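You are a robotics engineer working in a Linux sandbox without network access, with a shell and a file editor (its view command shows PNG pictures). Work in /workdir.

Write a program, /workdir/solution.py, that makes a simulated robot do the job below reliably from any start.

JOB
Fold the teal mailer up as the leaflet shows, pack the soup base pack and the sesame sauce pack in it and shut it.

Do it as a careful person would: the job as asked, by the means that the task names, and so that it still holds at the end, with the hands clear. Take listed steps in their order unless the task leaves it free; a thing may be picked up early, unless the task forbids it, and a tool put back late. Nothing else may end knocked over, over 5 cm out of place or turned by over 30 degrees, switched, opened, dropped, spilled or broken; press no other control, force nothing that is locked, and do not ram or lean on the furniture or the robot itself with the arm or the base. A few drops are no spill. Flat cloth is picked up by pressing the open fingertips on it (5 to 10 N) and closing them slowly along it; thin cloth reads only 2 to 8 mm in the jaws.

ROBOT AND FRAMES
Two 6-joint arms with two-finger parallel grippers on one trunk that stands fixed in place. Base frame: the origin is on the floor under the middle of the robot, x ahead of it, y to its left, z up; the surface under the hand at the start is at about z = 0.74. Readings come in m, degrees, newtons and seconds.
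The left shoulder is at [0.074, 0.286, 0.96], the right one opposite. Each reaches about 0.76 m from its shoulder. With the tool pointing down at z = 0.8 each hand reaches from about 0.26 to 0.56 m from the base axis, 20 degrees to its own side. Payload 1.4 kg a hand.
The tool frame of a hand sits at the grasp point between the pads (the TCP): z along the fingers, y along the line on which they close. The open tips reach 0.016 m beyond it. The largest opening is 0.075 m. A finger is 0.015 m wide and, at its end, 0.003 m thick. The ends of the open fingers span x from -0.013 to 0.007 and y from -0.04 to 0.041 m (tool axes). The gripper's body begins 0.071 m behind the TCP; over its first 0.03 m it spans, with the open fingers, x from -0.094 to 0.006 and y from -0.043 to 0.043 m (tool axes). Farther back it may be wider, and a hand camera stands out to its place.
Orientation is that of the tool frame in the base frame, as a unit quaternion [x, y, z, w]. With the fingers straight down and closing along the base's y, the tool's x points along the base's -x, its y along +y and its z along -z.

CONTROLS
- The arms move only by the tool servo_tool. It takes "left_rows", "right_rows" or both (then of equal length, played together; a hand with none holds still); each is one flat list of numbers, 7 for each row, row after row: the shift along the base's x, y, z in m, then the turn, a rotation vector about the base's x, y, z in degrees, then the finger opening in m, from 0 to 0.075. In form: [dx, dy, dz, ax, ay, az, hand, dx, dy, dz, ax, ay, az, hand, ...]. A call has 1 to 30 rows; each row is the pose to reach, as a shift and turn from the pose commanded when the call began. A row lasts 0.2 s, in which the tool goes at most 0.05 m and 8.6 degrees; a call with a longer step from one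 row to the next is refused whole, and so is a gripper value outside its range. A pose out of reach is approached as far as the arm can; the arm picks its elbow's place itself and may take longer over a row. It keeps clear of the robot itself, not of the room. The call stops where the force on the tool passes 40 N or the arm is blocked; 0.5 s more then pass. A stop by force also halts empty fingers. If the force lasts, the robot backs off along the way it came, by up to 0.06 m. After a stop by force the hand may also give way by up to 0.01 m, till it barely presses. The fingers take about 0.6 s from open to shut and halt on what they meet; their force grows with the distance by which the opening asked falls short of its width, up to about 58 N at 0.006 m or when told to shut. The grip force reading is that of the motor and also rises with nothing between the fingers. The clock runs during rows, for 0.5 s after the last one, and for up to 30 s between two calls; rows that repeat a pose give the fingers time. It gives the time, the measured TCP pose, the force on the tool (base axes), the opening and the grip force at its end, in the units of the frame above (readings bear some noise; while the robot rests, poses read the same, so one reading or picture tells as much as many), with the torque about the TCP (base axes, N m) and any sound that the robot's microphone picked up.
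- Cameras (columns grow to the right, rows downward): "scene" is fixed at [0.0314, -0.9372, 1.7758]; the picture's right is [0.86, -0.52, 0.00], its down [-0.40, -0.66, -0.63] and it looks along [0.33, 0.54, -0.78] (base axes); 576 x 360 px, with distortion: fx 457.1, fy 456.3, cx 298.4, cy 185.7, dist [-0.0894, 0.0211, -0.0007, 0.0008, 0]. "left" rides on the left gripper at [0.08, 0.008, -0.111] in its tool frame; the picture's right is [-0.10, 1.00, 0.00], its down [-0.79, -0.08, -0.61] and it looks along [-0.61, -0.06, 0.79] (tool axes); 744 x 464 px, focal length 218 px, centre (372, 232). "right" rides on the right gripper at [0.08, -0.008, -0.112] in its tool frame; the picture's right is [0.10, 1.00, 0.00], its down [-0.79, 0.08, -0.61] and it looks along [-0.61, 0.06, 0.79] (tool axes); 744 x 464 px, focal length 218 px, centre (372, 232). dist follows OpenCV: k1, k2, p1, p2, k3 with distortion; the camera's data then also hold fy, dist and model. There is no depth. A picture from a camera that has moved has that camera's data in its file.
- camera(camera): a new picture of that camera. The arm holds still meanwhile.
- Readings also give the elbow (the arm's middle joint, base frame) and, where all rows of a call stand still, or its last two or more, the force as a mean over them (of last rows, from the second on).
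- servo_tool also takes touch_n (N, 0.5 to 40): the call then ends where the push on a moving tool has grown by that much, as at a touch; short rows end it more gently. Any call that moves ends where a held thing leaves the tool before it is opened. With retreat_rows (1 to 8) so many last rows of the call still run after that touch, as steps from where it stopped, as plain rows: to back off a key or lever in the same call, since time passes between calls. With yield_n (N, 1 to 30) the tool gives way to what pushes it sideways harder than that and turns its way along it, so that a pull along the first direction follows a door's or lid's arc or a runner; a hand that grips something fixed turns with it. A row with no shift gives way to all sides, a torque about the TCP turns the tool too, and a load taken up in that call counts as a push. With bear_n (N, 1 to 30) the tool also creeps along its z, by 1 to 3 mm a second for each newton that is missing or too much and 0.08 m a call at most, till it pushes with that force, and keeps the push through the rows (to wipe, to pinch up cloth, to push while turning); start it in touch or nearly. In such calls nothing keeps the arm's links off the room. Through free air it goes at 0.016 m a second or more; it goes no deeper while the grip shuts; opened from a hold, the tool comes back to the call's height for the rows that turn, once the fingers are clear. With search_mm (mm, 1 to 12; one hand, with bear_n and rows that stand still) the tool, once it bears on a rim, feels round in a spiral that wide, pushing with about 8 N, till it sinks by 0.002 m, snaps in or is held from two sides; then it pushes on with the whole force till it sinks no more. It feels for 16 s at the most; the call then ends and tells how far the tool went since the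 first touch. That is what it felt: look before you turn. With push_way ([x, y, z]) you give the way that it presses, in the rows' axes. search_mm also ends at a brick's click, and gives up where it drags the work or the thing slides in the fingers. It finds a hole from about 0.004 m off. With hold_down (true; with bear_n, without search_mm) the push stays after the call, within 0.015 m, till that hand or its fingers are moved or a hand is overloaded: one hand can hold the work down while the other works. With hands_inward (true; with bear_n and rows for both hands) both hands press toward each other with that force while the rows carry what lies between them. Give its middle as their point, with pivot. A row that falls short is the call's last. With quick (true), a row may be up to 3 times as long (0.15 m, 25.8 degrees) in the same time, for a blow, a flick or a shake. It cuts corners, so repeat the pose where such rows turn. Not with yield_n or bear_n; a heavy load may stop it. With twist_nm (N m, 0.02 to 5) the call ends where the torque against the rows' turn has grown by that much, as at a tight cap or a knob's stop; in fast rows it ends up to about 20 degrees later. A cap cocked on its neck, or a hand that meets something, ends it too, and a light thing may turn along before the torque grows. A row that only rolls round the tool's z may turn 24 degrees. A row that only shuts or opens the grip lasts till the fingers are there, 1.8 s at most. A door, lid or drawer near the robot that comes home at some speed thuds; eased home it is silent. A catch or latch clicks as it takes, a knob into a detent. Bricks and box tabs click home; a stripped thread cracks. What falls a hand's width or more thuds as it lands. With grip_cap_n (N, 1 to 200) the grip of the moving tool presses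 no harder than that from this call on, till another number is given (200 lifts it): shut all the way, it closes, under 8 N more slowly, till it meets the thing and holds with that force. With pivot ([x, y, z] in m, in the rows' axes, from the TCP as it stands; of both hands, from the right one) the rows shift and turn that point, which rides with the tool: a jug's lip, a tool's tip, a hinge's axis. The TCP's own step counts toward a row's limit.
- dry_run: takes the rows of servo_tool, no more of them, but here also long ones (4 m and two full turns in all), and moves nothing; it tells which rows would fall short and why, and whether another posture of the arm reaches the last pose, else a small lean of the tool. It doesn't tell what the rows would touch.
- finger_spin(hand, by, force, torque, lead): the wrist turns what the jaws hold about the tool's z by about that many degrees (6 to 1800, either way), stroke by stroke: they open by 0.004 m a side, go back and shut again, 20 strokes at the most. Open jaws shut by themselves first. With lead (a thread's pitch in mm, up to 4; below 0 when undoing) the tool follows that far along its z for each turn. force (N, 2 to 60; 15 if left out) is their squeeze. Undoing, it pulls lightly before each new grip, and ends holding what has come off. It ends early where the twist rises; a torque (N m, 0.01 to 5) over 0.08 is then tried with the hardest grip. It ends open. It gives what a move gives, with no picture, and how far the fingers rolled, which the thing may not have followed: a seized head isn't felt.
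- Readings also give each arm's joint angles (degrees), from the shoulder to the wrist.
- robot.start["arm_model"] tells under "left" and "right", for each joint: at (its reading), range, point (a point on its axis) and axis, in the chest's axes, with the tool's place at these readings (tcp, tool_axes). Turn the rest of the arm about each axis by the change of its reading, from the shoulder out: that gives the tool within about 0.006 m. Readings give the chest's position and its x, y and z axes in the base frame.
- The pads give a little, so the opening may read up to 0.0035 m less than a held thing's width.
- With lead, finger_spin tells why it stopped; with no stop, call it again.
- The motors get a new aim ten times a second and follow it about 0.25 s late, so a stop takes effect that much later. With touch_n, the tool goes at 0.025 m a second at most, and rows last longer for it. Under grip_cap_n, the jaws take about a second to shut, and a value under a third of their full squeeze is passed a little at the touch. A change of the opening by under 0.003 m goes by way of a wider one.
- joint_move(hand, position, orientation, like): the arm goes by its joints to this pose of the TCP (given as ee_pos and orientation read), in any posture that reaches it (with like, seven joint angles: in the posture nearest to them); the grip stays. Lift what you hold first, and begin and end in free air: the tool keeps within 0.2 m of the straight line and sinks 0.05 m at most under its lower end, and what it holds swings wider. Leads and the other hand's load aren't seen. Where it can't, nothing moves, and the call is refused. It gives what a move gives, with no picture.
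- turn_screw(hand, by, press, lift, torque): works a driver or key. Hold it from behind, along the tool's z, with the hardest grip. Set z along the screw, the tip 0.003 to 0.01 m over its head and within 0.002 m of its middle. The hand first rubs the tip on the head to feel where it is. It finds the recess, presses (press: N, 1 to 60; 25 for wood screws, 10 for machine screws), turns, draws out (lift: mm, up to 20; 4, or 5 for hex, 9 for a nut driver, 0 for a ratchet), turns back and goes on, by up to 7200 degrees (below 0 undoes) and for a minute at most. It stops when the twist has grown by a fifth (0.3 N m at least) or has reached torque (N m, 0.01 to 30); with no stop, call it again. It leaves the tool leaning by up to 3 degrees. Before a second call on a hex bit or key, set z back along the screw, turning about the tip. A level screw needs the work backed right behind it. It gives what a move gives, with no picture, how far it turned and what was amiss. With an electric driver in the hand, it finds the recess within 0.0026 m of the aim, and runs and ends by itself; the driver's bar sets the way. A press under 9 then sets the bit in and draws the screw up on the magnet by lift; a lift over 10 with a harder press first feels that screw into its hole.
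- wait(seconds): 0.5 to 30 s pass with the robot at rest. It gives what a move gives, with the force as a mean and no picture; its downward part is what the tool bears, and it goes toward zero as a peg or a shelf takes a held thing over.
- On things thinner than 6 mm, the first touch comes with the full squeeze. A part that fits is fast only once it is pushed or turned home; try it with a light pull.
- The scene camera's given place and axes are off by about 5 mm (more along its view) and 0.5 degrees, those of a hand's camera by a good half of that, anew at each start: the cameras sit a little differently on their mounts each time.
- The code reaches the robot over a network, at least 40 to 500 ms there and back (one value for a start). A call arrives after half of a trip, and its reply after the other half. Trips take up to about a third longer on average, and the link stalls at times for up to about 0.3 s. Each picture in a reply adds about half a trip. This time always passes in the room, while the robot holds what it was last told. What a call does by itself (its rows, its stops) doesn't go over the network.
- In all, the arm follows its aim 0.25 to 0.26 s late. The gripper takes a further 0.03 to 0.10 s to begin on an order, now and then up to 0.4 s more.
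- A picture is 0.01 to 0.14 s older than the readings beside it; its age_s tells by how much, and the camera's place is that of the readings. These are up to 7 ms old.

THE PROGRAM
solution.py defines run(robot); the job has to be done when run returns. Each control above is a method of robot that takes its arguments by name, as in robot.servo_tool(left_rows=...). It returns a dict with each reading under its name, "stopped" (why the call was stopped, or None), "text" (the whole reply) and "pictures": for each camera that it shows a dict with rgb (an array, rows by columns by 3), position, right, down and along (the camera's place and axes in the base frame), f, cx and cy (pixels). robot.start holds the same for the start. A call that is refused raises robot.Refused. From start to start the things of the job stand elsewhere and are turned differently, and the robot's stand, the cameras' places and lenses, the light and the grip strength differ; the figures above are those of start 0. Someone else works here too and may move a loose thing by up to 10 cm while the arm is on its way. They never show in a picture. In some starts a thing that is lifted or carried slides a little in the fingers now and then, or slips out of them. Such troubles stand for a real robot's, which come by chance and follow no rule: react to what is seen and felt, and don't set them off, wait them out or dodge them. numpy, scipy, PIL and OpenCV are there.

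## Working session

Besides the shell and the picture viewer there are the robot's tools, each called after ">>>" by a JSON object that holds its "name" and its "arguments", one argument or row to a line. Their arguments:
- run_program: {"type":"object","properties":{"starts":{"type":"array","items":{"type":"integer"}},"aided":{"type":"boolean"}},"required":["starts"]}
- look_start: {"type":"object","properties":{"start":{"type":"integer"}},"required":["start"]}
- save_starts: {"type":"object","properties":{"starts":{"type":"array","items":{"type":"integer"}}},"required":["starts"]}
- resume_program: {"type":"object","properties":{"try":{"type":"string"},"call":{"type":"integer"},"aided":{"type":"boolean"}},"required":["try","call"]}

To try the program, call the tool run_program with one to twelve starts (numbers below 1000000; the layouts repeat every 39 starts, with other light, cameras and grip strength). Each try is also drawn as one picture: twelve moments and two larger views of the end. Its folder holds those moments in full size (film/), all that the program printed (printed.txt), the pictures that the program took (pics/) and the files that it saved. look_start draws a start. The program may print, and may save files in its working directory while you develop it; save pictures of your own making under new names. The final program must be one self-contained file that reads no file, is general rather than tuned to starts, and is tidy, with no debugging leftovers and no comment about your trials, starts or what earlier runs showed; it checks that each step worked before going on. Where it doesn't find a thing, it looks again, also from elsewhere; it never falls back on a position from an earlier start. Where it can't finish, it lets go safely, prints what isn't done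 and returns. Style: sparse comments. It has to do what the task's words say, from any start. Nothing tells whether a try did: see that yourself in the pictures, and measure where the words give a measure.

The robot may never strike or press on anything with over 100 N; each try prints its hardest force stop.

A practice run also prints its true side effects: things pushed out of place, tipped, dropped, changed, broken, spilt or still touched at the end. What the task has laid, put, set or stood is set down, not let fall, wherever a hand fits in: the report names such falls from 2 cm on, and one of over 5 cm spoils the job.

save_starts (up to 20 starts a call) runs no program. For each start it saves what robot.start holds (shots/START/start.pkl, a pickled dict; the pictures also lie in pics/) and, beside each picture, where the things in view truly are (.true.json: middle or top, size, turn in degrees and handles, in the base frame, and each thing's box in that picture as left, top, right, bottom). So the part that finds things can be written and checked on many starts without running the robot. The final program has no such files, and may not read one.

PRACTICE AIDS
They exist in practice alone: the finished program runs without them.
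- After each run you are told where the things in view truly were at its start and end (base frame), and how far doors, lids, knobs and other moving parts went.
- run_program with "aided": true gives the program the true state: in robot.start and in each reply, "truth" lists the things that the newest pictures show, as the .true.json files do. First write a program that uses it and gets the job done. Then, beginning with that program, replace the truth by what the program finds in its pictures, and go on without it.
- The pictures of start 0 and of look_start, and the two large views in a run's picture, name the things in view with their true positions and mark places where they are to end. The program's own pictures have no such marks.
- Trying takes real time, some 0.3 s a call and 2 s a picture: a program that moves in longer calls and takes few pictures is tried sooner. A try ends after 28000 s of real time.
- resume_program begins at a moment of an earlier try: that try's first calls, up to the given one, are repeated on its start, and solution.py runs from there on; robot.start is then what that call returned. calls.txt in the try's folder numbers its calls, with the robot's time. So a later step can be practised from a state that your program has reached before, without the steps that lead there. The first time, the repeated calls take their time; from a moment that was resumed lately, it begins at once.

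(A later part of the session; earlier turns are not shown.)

```bash
cd /workdir && cat prim.py
```

```text
HAND = {1: 'right', -1: 'left'}
def capped(b, h, P):
    arm = b.arms[h]; off = np.linalg.norm(arm.chain(arm.aim(P))[0] - arm.chain(arm.joints(P))[0])
    return P._replace(force=P.force * min(1, 88 / off))
def pin(b, h, xy, R, f=(0, 0, -8), o=0):
    P = capped(b, h, b.at((*xy, 5), R, o, force=f)); say('~ pin force', b.B.T @ P.force)
    b.move(**{h: [b.at((*xy, 30), R, o)]}); b.move(**{h: [b.at((*xy, 8), R, o), P]}, step=12)
def unpin(b, h, up=30):
    g = b.goal[h]._replace(force=NO_FORCE); b.move(**{h: [g, g._replace(p=g.p + vec(0, 0, up))]})
def pry(b, h, edge, out, length, upto, R, o=60, push=9):
    out = vec(*out, 0); edge = vec(*edge, 0); Z = vec(0, 0, 1)
    A = lambda d, z, fi=0, fz=0: b.at(edge + out * (d + 1.5) + Z * z, R, o, np.sign(R[:, 1] @ out), -fi * out + fz * Z)
    b.move(**{h: [A(10, 40)]}); b.move(**{h: [A(5, 7)]}, step=15); b.settle(h)
    b.move(**{h: [A(4, 1, 0, -1.5), A(0, 1, 2, -2), A(0, 1, push, -3)]}, step=3, rest=1); b.tell('push', h)
    arc = lambda a: A(length * (cos(a) - 1), 1 + length * sin(a), push * cos(a) + 2 * sin(a), -push * sin(a) + min(a / 10, 2) * cos(a))
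    b.move(**{h: [arc(a) for a in range(5, upto + 1, 5)]}, step=6); b.tell('arc', h)
    g = arc(upto)._replace(force=NO_FORCE)
    b.move(**{h: [g, A(12, length * sin(upto))]}, step=15); b.tell('off', h)
def slack(b, h, path): return min(b.arms[h].slack(b.arms[h].aim(P)) for P in path)
def choose(b, h, build, options, need=4):
    for o in options:
        if slack(b, h, build(o)) > need: say('~ chose', o); return o
    raise Failed('no option')
def sideways(s, tilt, ahead):
    return facing((-s * sin(tilt) * cos(ahead), sin(tilt) * sin(ahead), -cos(tilt)), (-s * sin(ahead), -cos(ahead), 0))
def edgewise(s, tilt, pitch=0, yaw=0):
    return rot('x', pitch) @ rot('z', yaw) @ rot('y', s * tilt) @ facing((0, 0, -1), (s, 0, 0))

def fake(b): return type(b.robot.r).__name__ == 'Fake'
def park(b, h, z=190):
    s = SIDE[h]; b.move(**{h: Pose(vec(300, 350 * s, z), rot('z', -60 * s) @ DOWN, b.goal[h].opening)})
def upright(h, z):
    d = z - complex(60, 300 * SIDE[h]); lean = np.interp(abs(d), (400, 550), (0, 24))
    return rot('z', np.angle(d, deg=True)) @ rot('y', -lean) @ rot('z', -90 * SIDE[h]) @ DOWN
def tip_at(z, height, R, o=0, force=NO_FORCE): return Pose(vec(z.real, z.imag, height) - R @ TIP, R, o, vec(*force))
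def shove(b, z, e, move):
    track = z + e * move[2]; h = 'left' if track.imag.mean() > 0 else 'right'
    park(b, HAND[SIDE[h]])
    A = lambda z, hh, f=NO_FORCE: tip_at(z, hh, upright(h, z), force=f)
    b.move(**{h: [A(track[0], 60)]}); b.move(**{h: [A(track[0], 6), A(track[0], 0, (0, 0, -2))]}, step=15)
    v = np.gradient(track); v *= 1.5 / abs(v)
    b.move(**{h: [A(p, 0, (f.real, f.imag, -2)) for p, f in zip(track[1:], v[1:])]}, step=8)
    b.move(**{h: [A(track[-1] - 3 * v[-1], 1), A(track[-1] - 3 * v[-1], 60)]})
def packs(b):
    T = {t['name']: t for t in b.reply['truth']}
    return [(complex(*T[n]['centre'][:2]) * 1000, T[n]['yaw']) for n in ('soup base pack', 'sesame sauce pack') if n in T]
def rect(z, yaw): return z + spin(yaw) * np.array([45 + 26j, -45 + 26j, -45 - 26j, 45 - 26j])
def carry(b, h, a, c):
    def R(z, yaw):
        rad = np.angle(z - complex(60, 300 * SIDE[h]), deg=True); return rot('z', rad + wrap(yaw - rad, 180)) @ rot('y', -5) @ DOWN
    A = lambda p, hh, o: tip_at(p[0], hh, R(*p), o)
    b.move(**{h: [A(a, 60, 75)]}); b.move(**{h: A(a, 5, 75)}, step=15); b.settle(h)
    b.move(**{h: A(a, 5, 0)}, rest=5, grip_cap_n=12); say('grip', b.opening(h), b.reply[h + '_wrist_force'])
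    b.move(**{h: [A(a, 50, 0), A(c, 50, 0)]}); b.tell('carried', h); b.move(**{h: A(c, 5, 0)}, step=10); b.move(**{h: A(c, 5, 75)}, rest=3, grip_cap_n=200); b.move(**{h: A(c, 60, 75)})
def ang(b, n):
    T = {t['name'][12:]: t for t in b.reply.get('truth') or []}
    return T[n]['now'] if n in T else 0
def face(b, p, R, o, force=NO_FORCE, deep=0):
    """The inner face of the finger on the -y side touches p."""
    f = -np.sign(R[1, 1]); return b.at(p + 1.5 * f * R[:, 1] + deep * R[:, 2], R, o, f, force)
def W(X, a, w, r, off=0): return vec(X, WALL_Y, 1.5) + rot('x', -a) @ (vec(0, -103, 0) + rot('x', -w) @ vec(0, -r, -off))
def w1(b):
    h = 'left'; X = -45; E = FRONT_EDGE; RH = edgewise(1, 15, -14)
    A = lambda p, pitch=5, o=66, force=NO_FORCE, tilt=0, deep=0: face(b, p, edgewise(-1, tilt, pitch), o, force, deep)
    b.move(left=A(vec(X, -125, 50)), right=b.at((X + 10, 98, 80), RH))
    pin(b, 'right', (X + 10, 98), RH, (0, -1, -18)); b.mark('pin')
    def arc(a, P=6, F=1.6, r=58.2, dz=0, dn=0):
        R = rot('z', np.interp(a, (9, 12), (5, -4))) @ edgewise(-1, np.interp(a, (3, 9, 25, 44), (-6, 22, 22, 10)), 5 + .3 * a)
        return face(b, W(X, a, 0, r, 0.5) + vec(0, 0, dz) + 5 * R[:, 0], R, 66, rot('x', -a) @ vec(0, P, min(a / 8, F) - dn))
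    for P in (6, 6, 6):
        b.move(left=[arc(0, 0, r=70, dz=40), arc(0, 0, r=63, dz=6)], step=15); b.settle(h)
        b.move(left=[arc(0, 0, r=62, dn=1.5), arc(0, 2, dn=2), arc(0, P, dn=2.5)], step=3, rest=1)
        b.move(left=[arc(a) for a in (3, 5, 7, 9, 12, 16, 20, 26, 32, 38, 44)]); b.tell('arc', h); b.mark('pry')
        b.move(left=[arc(32), arc(24, 4, .8), arc(18, 3, .3), arc(16, 0, 0), arc(16, 0, 0, 72)], step=20); b.snap('left', 'off'); b.retruth()
        if ang(b, 'back wall') > 6 or fake(b): break
    U = lambda a, r=58.2, f=NO_FORCE, o=60: A(W(X, a, 0, r, 1.5), np.interp(a, (12, 30), (22, 30)), o, rot('x', -a) @ f, 0, 28)
    b.move(left=[U(13, 72), U(13, 60), U(13, 58.2, vec(0, 3, 0))], step=15); b.tell('under', h)
    b.move(left=[U(a, 58.2, vec(0, np.interp(a, (17, 55), (2.5, .3)), 1.3)) for a in (18, 24, 32, 40, 50, 60)], step=12); b.tell('raised', h)
    b.move(left=U(60, o=0, f=vec(0, 0, 1.3)), rest=4); b.tell('pinched', h); b.snap('left', 'pinched'); b.mark('pinch')
    unpin(b, 'right', 30); b.move(right=[b.at((40, 130, 60), RH), b.at((200, 150, 110), RH)]); park(b, 'right'); b.tell('free', h)
    G = lambda a, ab, F: A(W(X, a, ab - a, 58.2, 0), 90 - ab, 0, force=rot('x', -a) @ vec(0, 0, -F), deep=28)
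    b.move(left=[G(*g) for g in ((48, 66, 0), (34, 74, 2), (17, 84, 3), (0, 95, 3))], step=10); b.tell('down', h); b.mark('down')
    b.move(left=G(0, 110, 3), step=10); b.reply = b.robot.wait(seconds=20); b.tell('held', h)
    b.move(left=[A(W(X, 0, 80, 58.2), 10, 0, deep=28), A(W(X, 0, 65, 58.2), 25, 0, deep=28)]); g = b.goal[h]._replace(opening=40)
    b.move(left=g, rest=2); b.move(left=g._replace(p=g.p - 50 * g.R[:, 2])); b.snap('left', 'released'); b.retruth(); park(b, h); b.mark('release')
def w2(b, w0=60, goal=(370, -40, -95)):
    h = 'right'; X = 20
    G = lambda w, r=28, o=0, F=0: b.at(W(X, 0, w, r), edgewise(1, 0, 90 - w), o, force=(0, 0, -F))
    b.move(right=[G(80, 130, 40), G(w0 + 5, 80, 40)]); b.move(right=G(w0 + 5, 28, 26), step=12); b.settle(h); b.move(right=G(w0 + 5), rest=4); b.snap(h, 'pinch'); b.mark('pinch')
    for w in (90, 120, 142):
        b.move(right=[G(a, F=2.5) for a in np.linspace(w - 20 if w < 145 else w, w, 3)], step=10); b.tell(f'lean {w}', h)
    b.reply = b.robot.wait(seconds=25); b.tell('held', h); b.mark('lean')
    b.move(right=[G(120, F=1.5), G(100, F=.5), G(85)]); b.tell('back', h); b.retruth()
    b.place(goal); b.move(right=G(85), step=15, spin=4); b.tell('turned', h)
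    b.move(right=G(85, o=30), rest=2); b.move(right=G(85, 110, 30)); b.snap(h, 'released'); b.retruth(); b.mark('turn')
def w3(b):
    a0 = ang(b, 'back wall') or 24
    h = 'right'; RH = edgewise(-1, 30)
    b.move(left=b.at((-190, 25, 80), RH)); pin(b, 'left', (-190, 25), RH, (0, 0, -14))
    def G(a, x=48, off=7, F=0):
        n = rot('x', a) @ vec(0, 0, 1); R = facing((-1, np.interp(a, (60, 130), (.3, -.1)), -.35), rot("x", np.clip(a, 75, 110)) @ vec(0, 0, 1))
        return b.at(spot('back', vec(x, 232, -off), {'back': a}), R, 0, force=F * n)
    b.move(right=[G(70, 200), G(a0, 150, 25), G(a0, 48, 25)]); b.tell('under', h); b.snap('left', 'under'); b.mark('under')
    for l in ((30, 40, 50, 60), (70, 80, 90, 100), (110, 120, 130, 140), (148,)):
        b.move(right=[G(a, F=1.1) for a in l], step=20); b.tell(f'push {l[-1]}', h)
    b.snap('scene', 'over'); b.reply = b.robot.wait(seconds=25); b.tell('held', h); b.mark('over')
    b.move(right=[G(a, F=1.1 * (a - 80) / 60) for a in (130, 115, 100, 85)] + [G(80, 48, 20), G(80, 170, 20)]); unpin(b, 'left', 60); b.snap('left', 'end'); b.retruth(); b.mark('off')
def shift(b, goal):
    h = 'right'; G = lambda r=28, o=0: b.at(W(20, 0, 82, r), edgewise(1, 10, 8), o)
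    b.move(right=[G(130, 40), G(80, 40)]); b.move(right=G(28, 30), step=12); b.move(right=G(), rest=4)
    b.place(goal); b.move(right=G(), step=15, spin=4); b.move(right=G(o=30), rest=2); b.move(right=G(110, 30)); b.snap(h, 'shifted'); b.retruth(); b.mark('shift')
def ears(b, s):
    h, k = HAND[s], HAND[-s]; RH = edgewise(-s, 20); R = edgewise(s, 42); Z = 17; Y = 54.5
    b.folds = dict(front=80, back=80); b.watch = ('lid', 'tuck', 'wing+', 'wing-', 'front', 'back')
    A = lambda x, y, o, f=NO_FORCE, z=Z: b.at((s * x, y, z), R, o, force=vec(*f) * (s, 1, 1))
    b.move(**{k: b.at((-s * 90, -8, 110), RH), h: A(160, 0, 75, z=110)}); b.move(**{k: b.at((-s * 45, -12, 70), RH)}); pin(b, k, (-s * 45, -12), RH, (0, 0, -18)); b.mark('pin')
    def rear(e, F=1.8, z=13, dx=0):
        return b.at((s * (EAR_X + 35 * cos(e) + 3 * sin(e) + dx), Y + 9 * cos(e) - 35 * sin(e), z), across(s, 56, 0), 0, force=(-s * F * sin(e), -F * cos(e), 0))
    b.move(**{h: [rear(-25, 0, 70, 45)]}); b.move(**{h: [rear(-25, 0, dx=35), rear(-25, 0)]}, step=15); b.tell('by', h)
    b.move(**{h: [rear(0, 0)] + [rear(e) for e in (15, 30, 45, 60, 75)]}, step=8); b.tell('one', h)
    b.move(**{h: [rear(55, 1), rear(40, 0), rear(40, 0, 20, 50)]}, step=15); b.tell('off', h); b.mark('rear')
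    def one(e, F=1.8, z=Z, dx=0):
        x, y = EAR_X + 46.6 * cos(e) - 8 + dx, Y + 3 - 46.6 * sin(e); o = np.interp(e, (0, 65), (46, 20))
        return b.at((s * x, -y, z), R, o, -np.sign(R[1, 1]), (-s * F * sin(e), F * cos(e), 0))
    b.move(**{h: [one(-15, 0, Z + 20, 50)]}); b.move(**{h: [one(-15, 0, Z, 30), one(-15, 0)]}, step=15); b.tell('by', h)
    b.move(**{h: [one(0, 0)] + [one(e) for e in (15, 30, 45, 60, 66)]}, step=8); b.tell('one', h)
    b.move(**{h: [one(50, 1), one(30, 0), one(20, 0), one(20, 0, Z, 30)]}, step=15); b.tell('off', h); b.mark('one')
    b.snap(h, 'ones')
    two = lambda e, F=0: A(EAR_X + 32 * cos(e) + 5, 0, min(75, 2 * (Y - 32 * sin(e)) - 3 + 6 * cos(e)), (-F, 0, 0))
    b.move(**{h: [A(150, 0, 75), two(20)]}, step=15)
    for l in (((40, 2), (60, 3), (80, 3.5)), ((100, 3.5), (120, 3)), ((135, 3), (144, 3))):
        b.move(**{h: [two(*a) for a in l]}, step=6); b.tell(f'two {l[-1]}', h)
    b.snap(h, 'over'); b.reply = b.robot.wait(seconds=10); b.tell('held', h)
    b.move(**{h: [two(120, 1.5), two(90, 0), A(150, 0, 45), A(150, 0, 45, z=90)]}, step=15); b.snap(h, 'ears'); b.mark('two')
    unpin(b, k, 100); b.retruth()
def across(s, tilt, pitch): return rot('x', pitch) @ rot('y', s * tilt) @ facing((0, 0, -1), (0, -1, 0))
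def nudge(b, s):
    h = HAND[s]
    G = lambda a, x=55, off=7: b.at(spot('back', vec(s * x, 232, -off), {'back': a}), facing((-s, .3, -.35), (0, -1, 0)), 0)
    b.move(**{h: [G(80, 200), G(60, 150, 15), G(60, 55, 15)]}); b.move(**{h: [G(70), G(80), G(93)]}, step=15); b.tell('nudged', h)
    b.move(**{h: [G(85), G(72)]}, step=6); b.move(**{h: [G(72, 170), G(85, 220)]}); b.snap(HAND[-s], 'nudged'); b.mark('nudge')
def side(b, s, first=True):
    h, k = HAND[s], HAND[-s]; X = -35 * s; Y = -31
    b.folds = dict(front=90, back=90); b.watch = ('lid', 'tuck', 'wing+', 'wing-', 'back')
    def G(w, r=28, o=0, up=0, F=NO_FORCE):
        p, R = (W(X, 0, w, r), edgewise(-s, 28, 90 - w)) if first else (vec(-s * 85, -26, r), across(-s, 0, 20))
        T = rot('y', -s * up); c = vec(-s * OUTER_X, 0, 0); return b.at(c + T @ (p - c), T @ R, o, force=F)
    def A(x, z, tilt, o=0, F=(0, 0), pitch=20, M=0):
        R = across(s, tilt, pitch); return b.at((s * x, Y, z), R, o, -s * np.sign(R[0, 1]), (s * F[0], 0, F[1]), (0, s * M, 0))
    b.move(**{k: [G(80, 130, 40), G(80, 80, 40)], h: A(245, 100, 45, pitch=12)}); b.move(**{k: G(80, 28, 30)}, step=12); b.settle(k); b.move(**{k: G(80)}, rest=4)
    b.move(**{h: A(245, 60, 45, pitch=12)}); b.move(**{k: G(88, up=7, F=vec(0, 0, -1)), h: A(235, 8, 45, pitch=12)}, step=15); b.snap(h, 'tilted'); b.mark('lift')
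    b.move(**{h: A(192, 8, 45, pitch=12)}, step=15)
    def P(t, p, F):
        r = np.interp(t, (30, 90), (190, 197))
        R, c = folded({'outer+': t, 'top+': p / 2, 'inner+': p / 2})['inner+']; q = R @ vec(r, 0, -2) + c; n = R[:, 2] * F
        return A(q[0], q[2], np.interp(p, (20, 90, 130, 160), (45, 15, 5, 1)), np.interp(p, (12, 60, 90, 115, 130, 145, 160), (0, 72, 68, 56, 46, 36, 25)), (min(n[0], 0), n[2] if p < 90 else np.interp(p, (90, 130), (-3, -4.5))), np.interp(t, (30, 90), (12, 20)))
    b.move(**{k: [G(90), G(90, F=vec(0, 0, -12))], h: [P(20, 8, 1.2), P(20, 8, 1.2)]}, step=10)
    b.move(**{h: [P(t, 12, 1.5) for t in range(30, 91, 10)]}, step=12); b.snap(k, 'up'); b.retruth(); b.mark('up')
    b.move(**{h: [P(90, p, 3.2) for p in (25, 40, 55, 70, 80)]}, step=6); b.tell('roll', h); b.mark('roll')
    L = lambda a, x=55, off=7: b.at(spot('back', vec(-s * x, 232, -off), {'back': a}), facing((s, .3, -.35), (0, -1, 0)), 0)
    b.move(**{k: [G(93), G(93, o=30)]}, rest=2); b.move(**{k: G(93, 110, 30)})
    b.move(**{k: [L(115, 160), L(100, 200), L(55, 160, 15), L(55, 55, 15)]}); b.mark('round'); b.move(**{k: [L(70), L(80), L(90)]}, step=15); b.snap(k, 'propped')
    b.move(**{h: [P(90, p, 3) for p in (90, 100, 115, 130, 145, 160)]}, step=6); b.snap(h, 'roll'); b.tell('rolled', h); b.mark('roll')
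    C = lambda t, F=0, M=0, o=0: b.at((s * 85, Y, 18), across(s, t, 20), o, 0, (0, 0, -F), (0, -s * M, 0))
    b.move(**{h: C(1, 2)}, rest=4, step=3); b.tell('shut', h)
    for t in (5, 0, 6):
        if b.opening(h) > 11: b.move(**{h: C(t)}, rest=2, spin=2); b.tell('rock', h)
    if not 7 < b.opening(h) < 11 and not fake(b): raise Failed('jam')
    done = 'click' in b.reply['text']
    b.move(**{h: C(0, 8)}, grip_cap_n=20); b.tell('down', h)
    for t, M in ((-3, .6), (-6, .9), (-9, 1.0), (-12, 1.2)):
        if done: break
        b.move(**{h: C(t, 10, M)}, spin=2); b.tell(f'tilt {t} f={b.reply[h + "_finger_force"]}', h)
        done = 'click' in b.reply['text']
    if not done and not fake(b): raise Failed('no click')
    b.mark('shut'); b.move(**{h: C(0)}); b.move(**{h: C(0, o=36)}, rest=3, grip_cap_n=200); b.move(**{h: A(63, 90, 0, 40)}); b.snap(h, 'off')
    b.move(**{k: [L(75), L(75, 170), L(100, 220), L(125, 170)], h: A(150, 120, 20, 40)})
    b.snap(k, 'free'); b.retruth()
def pack_in(b, a, level):
    h = 'left'; z, yaw = a; rad = np.angle(z - complex(60, 300), deg=True); R = rot('z', rad + wrap(yaw - rad, 180)) @ rot('y', -8) @ DOWN
    b.folds = dict(front=85, back=89); b.watch = ('lid', 'tuck', 'wing+', 'wing-', 'back', 'front')
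    b.move(left=tip_at(z, 120, R, 75)); b.move(left=tip_at(z, 50, R, 75)); b.move(left=tip_at(z, 5, R, 75), step=15); b.settle(h)
    b.move(left=tip_at(z, 5, R, 0), rest=5, grip_cap_n=12); say('grip', b.opening(h))
    D = lambda z, o=0, y=3: b.at((0, y, z), edgewise(-1, 8, 9), o); V = b.at((-190, -30, 100), edgewise(-1, 8, 6))
    b.move(left=[tip_at(z, 100, R), V, D(100, y=-25), D(75, y=-12)]); b.move(left=D(11 + 17 * level), step=10); b.tell('in', h)
    b.move(left=D(11 + 17 * level, 62), rest=3, grip_cap_n=200); b.move(left=[D(75, 62, -13), D(100, 62, -30), V._replace(opening=62)]); b.snap(h, 'packed'); b.mark('pack')
def overhand(s, dip): return facing((-s * cos(dip), 0, -sin(dip)), (0, 0, 1))
def hold_front(b, s, on=True):
    k = HAND[s]; G = lambda w, r=28, o=0, F=0: b.at(W(35 * s, 0, w, r), edgewise(s, 28, 90 - w), o, force=(0, 0, -F))
    if on: b.move(**{k: [G(80, 130, 40), G(83, 80, 40)]}); b.move(**{k: G(84, 28, 26)}, step=12); b.move(**{k: G(84)}, rest=4); b.move(**{k: G(84, F=12)})
    else: b.move(**{k: [G(84), G(84, o=26)]}, rest=2); b.move(**{k: [G(83, 90, 26), b.at((s * 170, -60, 130), edgewise(s, 28))]})
def tuck(b, s=1):
    h = HAND[s]; b.folds = dict(front=85, back=88, lid=2); b.watch = ('lid', 'wing+', 'wing-')
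    def T(t, o=None, out=0, M=0, lag=0):
        R, c = folded(dict(back=88, lid=2, tuck=t))['tuck']; d = np.interp(t, (10, 50), (27, 12))
        Rt = facing((-s * cos(d), out / 700, -sin(d)), rot('x', t + lag) @ vec(0, 0, 1))
        return b.at(R @ vec(s * (50 + out), 245 + out / 4, 1.5) + c, Rt, np.interp(t, (0, 60), (3, 7)) if o is None else o, 0, (0, M * 8, 0), (M, 0, 0))
    b.move(**{h: [T(45, 40, 110), T(0, 40, 70)]}); b.move(**{h: T(0, 40)}, step=15); b.settle(h); b.move(**{h: T(0)}, rest=4); b.snap(h, 'tuck')
    for l in ((15, 30, 45, 60), (75, 90), (105, 120)):
        b.move(**{h: [T(t, M=.2, lag=min(10, t / 6)) for t in l]}, spin=5); b.tell('bent', h)
    b.snap(h, 'bent'); b.reply = b.robot.wait(seconds=5)
    b.move(**{h: [T(100, 11, M=.1), T(72, 16), T(72, 24)]}, rest=2); b.move(**{h: T(72, 24, 70)}); b.snap(h, 'free'); b.mark('tuck')
def wing(b, s):
    h = HAND[s]; b.folds = dict(front=85, back=88, lid=2, tuck=70); b.watch = ('tuck',)
    def T(e, o=0, out=0, M=0):
        Rt, c = folded({'back': 88, 'wing+': e})['wing+']; R = rot('z', -s * e) @ edgewise(s, 60)
        return b.at((Rt @ vec(103, 166, 1.5) + c) * (s, 1, 1) - out * R[:, 2], R, o, torque=(0, 0, -s * M))
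    b.move(**{h: T(0, 40, 90)}); b.move(**{h: T(0, 40)}, step=15); b.move(**{h: T(0)}, rest=4)
    b.move(**{h: [T(e, M=.13) for e in (20, 40, 60, 76)]}, spin=5); b.tell('bent', h); b.reply = b.robot.wait(seconds=5)
    b.move(**{h: [T(60, M=.06), T(40), T(40, 24)]}, rest=2); b.move(**{h: [T(40, 24, 60), T(10, 24, 100)]}); b.snap(h, 'free'); b.retruth(); b.mark('bend')
    def T(e, F=0, dx=0, o=None):
        R = rot('z', s * 4) @ overhand(s, 20); Rt, c = folded({'back': 90, 'wing+': e})['wing+']; p = Rt @ vec(112, 165, -np.interp(e, (0, 90), (5, 1))) + c
        return b.at(p * (s, 1, 1) + (s * dx, 0, 0), R, 52 - p[1] + max(0, 115 - e) * .3, -np.sign(R[1, 1]), (-s * F * sin(e), 0, 0))
    b.move(**{h: [b.at((s * 180, 20, 150), across(s, 60, 0), 40), T(20, 0, 50)]}); b.move(**{h: T(20)}, step=15)
    for l in ((35, 50, 65, 80), (90, 105), (120, 135, 155)):
        b.move(**{h: [T(e, np.interp(e, (38, 80), (0, 3.7))) for e in l]}, step=6); b.tell(f'wing {l[-1]}', h)
    b.snap(h, 'over'); b.reply = b.robot.wait(seconds=10); O = lambda x: b.at((s * x, 26, 118), rot('z', s * 4) @ overhand(s, 20), 70)
    b.move(**{h: [T(130, 1.5), T(100), O(85)]}, step=8, rest=2); b.move(**{h: [O(150), b.at((s * 190, 0, 170), across(s, 50, 0), 70)]}); b.snap(h, 'free'); b.retruth(); b.mark('wing')
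def shut(b, s=1):
    h = HAND[s]; b.watch = ()
    def T(l, a, o, pitch, M=0, Fr=0, up=0):
        Rt, c = folded(dict(back=91, lid=l))['lid']; p = Rt @ vec(s * 3, TUCK_Y - a, -2) + c; R = edgewise(s, 22, pitch)
        return b.at(p + (0, 0, up), R, o, np.sign(R[1, 1]), 1000 * M / (99.5 - a) * Rt[:, 2] - Fr * Rt[:, 1])
    b.move(**{h: [b.at((s * 120, 20, 220), edgewise(s, 25), 40), T(-6, 14, 40, 3, up=60)]}); b.move(**{h: T(-6, 14, 40, -3, up=32)}, step=15); b.settle(h); b.move(**{h: T(-6, 13, 40, -9, 0, 3.3)}, step=5); b.tell('on', h)
    arc = lambda l: T(l, np.interp(l, (0, 30), (13, 19)), np.interp(l, (0, 30), (30, 31)), l - np.interp(l, (0, 30, 60, 76), (9, 20, 22, 27)), np.interp(l, (0, 14, 60), (0, .19, .17)), np.interp(l, (25, 55), (3.3, 1.3)))
    for l in ((0, 7, 14, 22, 30), (38, 46), (52, 58), (64,), (70,), (76,)):
        b.move(**{h: [arc(a) for a in l]}, step=8); b.tell(f'lid {l[-1]}', h)
    b.snap('left', 'in'); b.move(**{h: [T(77, 19, 33, 35, .17), T(80, 19, 33, 10, .17), T(82, 19, 33, -3, .17)]}, spin=4); b.tell('loose', h)
    for M in (.25, .6, 1.0): b.move(**{h: capped(b, h, T(91, 19, 33, -3, M))}, step=5); b.tell(f'press {M}', h)
    b.snap('left', 'pressed'); b.reply = b.robot.wait(seconds=10)
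    b.move(**{h: [T(90, 19, 33, -3), T(85, 19, 33, -3, up=90)]}, step=10); b.snap('left', 'free'); b.reply = b.robot.wait(seconds=30); b.snap('left', 'later'); b.mark('shut')
```

```bash
cd /workdir && cat dev.py mk.py fake.py lib.py e9.py ll
```

```text
import base64, pickle, traceback, zlib
np.set_printoptions(suppress=True, precision=1, linewidth=200)
LOG, CALLS = [], []
def say(*a, **k): print(*a, **k, file=open('log.txt', 'a'))
def brief(r):
    out = []
    for t in r.get('truth') or []:
        n = ''.join(w[0] for w in t['name'].split()[2:])
        if 'now' in t and abs(t['now']) > 1.6: out.append(f"{n}={t['now']:.0f}")
        if t['name'] == 'teal mailer': out.append(f" box={[int(round(1000*x)) for x in t['centre']]},{t['yaw']:.0f},{t['tilt']}".replace(', ', ','))
    return ' '.join(sorted(out))
class Spy:
    def __init__(s, robot): s.r = robot; s.start = robot.start; s.Refused = robot.Refused; s.last = robot.start; s.n = STATE.get('n', 0)
    def __getattr__(s, name):
        def call(**kw):
            r = getattr(s.r, name)(**kw); s.n += 1
            if name == 'camera': LOG.append(['', kw['camera'], r, s.last, s.n])
            elif name != 'dry_run':
                s.last = r
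                extra = [l for l in r['text'].split('\n') if not l.startswith(('time', 'left_', 'right_', 'chest', 'stops so far', 'left joints', 'right joints'))]
                if extra: say('  !!', s.n, extra)
            return r
        return call
class Dev(Hands):
    def send(s, batch, options):
        if type(s.robot.r).__name__ == 'Fake': audit(s, batch)
        ok = Hands.send(s, batch, options)
        CALLS.append((s.robot.n, dict(s.sent), {k: tuple(v) for k, v in s.goal.items()}, {k: v for k, v in s.reply.items() if k not in ('text', 'pictures')}, (*s.C[:2], heading(s.B[:, 0])), dict(s.trim)))
        if not ok and not options and 'held thing' not in s.reply['text']: raise Failed('stopped')
        return ok
    def tell(s, tag, *names):
        out = []
        for h in names:
            P = s.pose(h); out.append(f"{h[0]}: tip {s.local(P.p + P.R @ TIP)} miss {s.B.T @ s.miss(h)} F {s.B.T @ np.array(s.reply[h + '_wrist_force'])} o {P.opening:.0f}")
        say(s.robot.n, tag, *out, '|', brief(s.reply))
    def snap(s, c, tag=''):
        r = s.robot.camera(camera=c); s.reply = {**s.reply, 'truth': r.get('truth')}; LOG[-1][0] = tag; say('##', len(LOG) - 1, 'call', s.robot.n, tag, brief(r))
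    def place(s, box): s.C = vec(*box[:2], 0); s.B = rot('z', box[2])
    def retruth(s):
        if not s.reply.get('truth') or type(s.robot.r).__name__ == 'Fake': return
        T = {t['name']: t for t in s.reply['truth']}; m = T['teal mailer']; A = [(0, 0)]; Bb = [m['centre'][:2]]
        for n, xy in (('back wall', (0, 51.5)), ('front wall', (0, -51.5)), ('left outer wall', (-88.5, 0)), ('right outer wall', (88.5, 0))):
            if 'teal mailer ' + n in T: A.append(xy); Bb.append(T['teal mailer ' + n]['pivot'][:2])
        a = np.array(A) @ [1, 1j]; c = np.array(Bb) @ [1000, 1000j]
        z = ((c - c.mean()) * np.conj(a - a.mean())).sum() + 3300 * np.exp(1j * np.radians(m['yaw'])); z /= abs(z); o = c.mean() - z * a.mean()
        s.place((o.real, o.imag, np.degrees(np.angle(z)))); say('box', s.C[:2], round(np.degrees(np.angle(z)), 1))
        CALLS.append((s.robot.n, dict(s.sent), {k: tuple(v) for k, v in s.goal.items()}, {k: v for k, v in s.reply.items() if k not in ('text', 'pictures')}, (*s.C[:2], heading(s.B[:, 0])), dict(s.trim)))
    def local(s, p): return s.B.T @ (p - s.C)
    def at(s, tip, R, o=0.0, f=0, force=NO_FORCE, torque=NO_FORCE):
        R = s.B @ R
        return Pose(s.C + s.B @ vec(*tip) - R @ (TIP + vec(0, f * (o / 2 + 1.5), 0)), R, o, s.B @ vec(*force), s.B @ vec(*torque))
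def facing(along, camera):
    z = unit(along); y = unit(np.cross(z, camera)); return np.array([np.cross(y, z), y, z]).T
def run(robot):
    robot = Spy(robot)
    try:
        if 'left_ee_pos' not in robot.start: robot.start = robot.wait(seconds=0.5)
        b = Dev(robot)
        for h in SIDE: b.arms[h].errors, b.arms[h].mount = STATE[h]; b.forget(h, min(WIDE, b.opening(h)))
        b.place(STATE['box'])
        if 'sent' in STATE: b.sent = STATE['sent']; b.trim = STATE['trim']; b.goal = {k: Pose(*v) for k, v in STATE['goal'].items()}
        main(b)
    except Exception: say('EXC', *[l.strip()[:170] for l in traceback.format_exc().split('\n')[4:] if l.strip(' ~^')][-7:] if type(robot.r).__name__ == 'Fake' or 'stopped' not in traceback.format_exc() else ['stopped'], sep='\n')
    finally: pickle.dump(LOG, open('log.pkl', 'wb')); pickle.dump(CALLS, open('calls.pkl', 'wb'))
def cloud(P, side):
    F = []
    for u in np.arange(0, 76, 5.0):
        w = np.interp(u, (0, 13, 26, 39, 50, 57, 64), (11, 21.5, 34, 48, 62, 77, 100)); t = np.interp(u, (0, 26, 45, 66), (3, 6.5, 15, 22))
        F += [(x, s * (P.opening / 2 + y), 16 - u) for x in np.linspace(7, 7 - w, 2 + int(w / 15)) for y in (0, t) for s in (1, -1)]
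    Bd = [(x, y, z) for x in np.linspace(6, -94, 6) for y in np.linspace(-45, 45, 5) for z in (-60, -85)]
    Bd += [(-44 + 32 * cos(a), 32 * sin(a), z) for a in range(0, 360, 45) for z in range(-100, -201, -20)]
    Cm = [(88 + x, 8 * side + y, -122 + z) for x in (-22, 22) for y in (-22, 22) for z in (-22, 22)] + [(x, 0, -120) for x in (0, 20, 40, 60)]
    return [P.p + np.array(X, float) @ P.R.T for X in (F, Bd, Cm)]
def audit(s, batch):
    from scipy.spatial.distance import cdist
    A = s.__dict__.setdefault('A', {})
    def low(k, v): A[k] = min(A.get(k, 999), v)
    for i in range(len(next(iter(batch.values())))):
        C = {}; K = {}
        for h in SIDE:
            P = batch[h][i][2] if h in batch else s.goal[h]; C[h] = cloud(P, SIDE[h])
            K[h] = [balls(s.arms[h], q, P.opening) for q in (s.arms[h].aim(P), s.arms[h].solve(P.p, P.R))]
            if h in batch:
                q = s.arms[h].solve(*batch[h][i][:2]); low(h[0] + 'off', -np.linalg.norm(batch[h][i][0] - s.arms[h].chain(s.arms[h].joints(P))[0])); low(h[0] + 'slack', s.arms[h].slack(q)); low(h[0] + 'body', C[h][1][:, 2].min()); low(h[0] + 'cam', C[h][2][:, 2].min())
                
                for X, r in K[h]: low(h[0] + 'x', (X[:, 0] - r)[X[:, 2] - r < 135].min(initial=999))
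                X, r = K[h][1]; low(h[0] + 'body', (X[:, 2] - r)[r > 0].min())
                for k, v in panel_gap((X - s.C) @ s.B, getattr(s, 'folds', {}), getattr(s, 'watch', ()), r).items():
                    if v < 15: low(h[0] + ':' + k, v)
        for n, (X, rx), (Y, ry) in zip(('gapc', 'gap'), K['left'], K['right']): 
            D = cdist(X, Y) - rx[:, None] - ry; i_, j_ = np.unravel_index(D.argmin(), D.shape)
            if D.min() < A.get(n, 999): s.__dict__.setdefault('Apair', {})[n] = (s.local(X[i_]).round(), rx[i_], s.local(Y[j_]).round(), ry[j_])
            low(n, D.min())
def balls(arm, q, o):
    p, R, P, _, Fr = arm.chain(q); X = np.concatenate(cloud(Pose(p, R, o), arm.side)); seg = lambda a, b: np.linspace(a, b, 10)
    Wr = P[3] + vec((67, 0, -83), (62, 0, -50), (0, 0, -6), (0, 0, -74)) @ Fr[3].T
    return np.r_[X, Wr, seg(P[2] + Fr[2] @ (-60, 0, 40), P[3]), seg(P[1], P[2])], np.r_[np.zeros(len(X)), 28, 28, 50, 42, [35] * 20]
def mark(s, tag):
    if s.__dict__.get('A', {}).get('gapc', 99) < 15: say('~   pair', *s.Apair['gapc'])
    if 'A' in s.__dict__: say('~', tag, *[f'{k}={v:.0f}' for k, v in sorted(s.__dict__.pop('A', {}).items())])
Dev.mark = mark
def panel_gap(X, angles, names, r=0):
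    F = folded(angles); out = {}
    for n in names:
        R, t = F[n]; Q = (X - t) @ R; poly = PANELS[n].outline.astype(np.float32)
        a = poly; e = np.roll(a, -1, 0) - a; d = Q[:, None, :2] - a
        u = np.clip((d * e).sum(2) / (e * e).sum(1), 0, 1); edge = np.linalg.norm(d - u[..., None] * e, axis=2).min(1)
        edge[(e[:, 0] * d[..., 1] - e[:, 1] * d[..., 0] > 0).all(1)] = 0
        out[n] = (np.hypot(edge, Q[:, 2] - 1.5) - r).min() - 1.5
    return out
import sys,pickle,base64,glob
exp,s=sys.argv[1],int(sys.argv[2])
st=pickle.load(open('devcal.pkl','rb'))[s]
if len(sys.argv)>3:
    n=int(sys.argv[4]); C=[c for c in pickle.load(open(glob.glob(f'runs/{int(sys.argv[3]):03d}_*')[0]+'/calls.pkl','rb')) if c[0]<=n][-1]
    st.update(n=n,sent=C[1],goal=C[2],box=C[4],trim=C[5])
src=''.join(open(f).read() for f in ('src/a_arm.py','src/b_mailer.py','src/c_motion.py','src/e_room.py','dev.py','prim.py',exp))
open('solution.py','w').write(src+f"\nSTATE = pickle.loads(base64.b64decode({base64.b64encode(pickle.dumps(st))!r}))\n")
import fake; fake.check(s,C[3] if len(sys.argv)>3 else None)
import pickle,os,glob,numpy as np,runpy
from scipy.spatial.transform import Rotation as Ro
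def check(s,first=None):
    os.makedirs('/tmp/fk',exist_ok=True); os.chdir('/tmp/fk')
    if os.path.exists('log.txt'): os.remove('log.txt')
    G=runpy.run_path('/workdir/solution.py')
    S=pickle.load(open(f'/workdir/shots/{s}/start.pkl','rb'))
    class Fake:
        fake=True
        class Refused(Exception): pass
        def __init__(f):
            f.start=dict(S); f.start.update(first or {}); f.start['text']=''; f.start['stopped']=None; f.r=dict(f.start); f.cmd={}
            for h in ('left','right'):
                f.cmd[h]=G['STATE']['sent'][h] if 'sent' in G['STATE'] else (1000*np.array(f.r[h+'_ee_pos'])-G['TABLE'],Ro.from_quat(f.r[h+'_orientation']).as_matrix())
        def servo_tool(f,**k):
            f.r=dict(f.r)
            for h in ('left','right'):
                if h+'_rows' not in k: continue
                w=np.array(k[h+'_rows']).reshape(-1,7); p,R=f.cmd[h]
                Rs=Ro.from_rotvec(np.r_[[[0,0,0]],w[:,3:6]],degrees=True)
                assert np.degrees((Rs[1:]*Rs[:-1].inv()).magnitude()).max()<8.6 and np.linalg.norm(np.diff(np.r_[[[0,0,0]],w[:,:3]],axis=0),axis=1).max()<0.05,'step too long'
                p,R=p+1000*w[-1,:3],Rs[-1].as_matrix()@R; f.cmd[h]=p,R
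                f.r.update({h+'_ee_pos':(p+G['TABLE'])/1000,h+'_orientation':Ro.from_matrix(R).as_quat(),h+'_opening':w[-1,6],h+'_joint angles':np.insert(G['Arm'](h).solve(p,R),2,0)})
            return f.r
        def wait(f,**k): return f.r
        def camera(f,camera): return {'pictures':{camera:S['pictures'][camera]},'truth':f.r.get('truth')}
    G['run'](Fake())
    t=open('log.txt').read() if os.path.exists('log.txt') else ''
    os.chdir('/workdir')
    print(''.join(l+'\n' for l in t.split('\n') if l.startswith('~')),end='')
    print(t[t.index('EXC'):] if 'EXC' in t else 'fake ok')
import runpy
globals().update({k:v for k,v in runpy.run_path('/workdir/solution.py').items() if not k.startswith('__')})
class Bx(Dev):
    def __init__(s,box): s.place(box); s.arms={h:Arm(h) for h in SIDE}
def main(b):
    b.snap('left'); b.retruth(); shut(b)
    b.snap('scene')
#!/bin/sh
cd /workdir; cat $(ls -d runs/* | tail -1)/log.txt | sed -E 's/ +/ /g; s/\[ /[/g; s/ (liw|riw)=(9[5-9]|10[01])//g; s/ (low|row)=(89|90)//g; s/ (lwt|rwt)=(7[89]|8[0-5])//g; s/ (lbe|lfe|rbe|rfe)=(8[3-9]|90)//g'; [ $# -gt 0 ] && python3 show.py - "$@"; true
```

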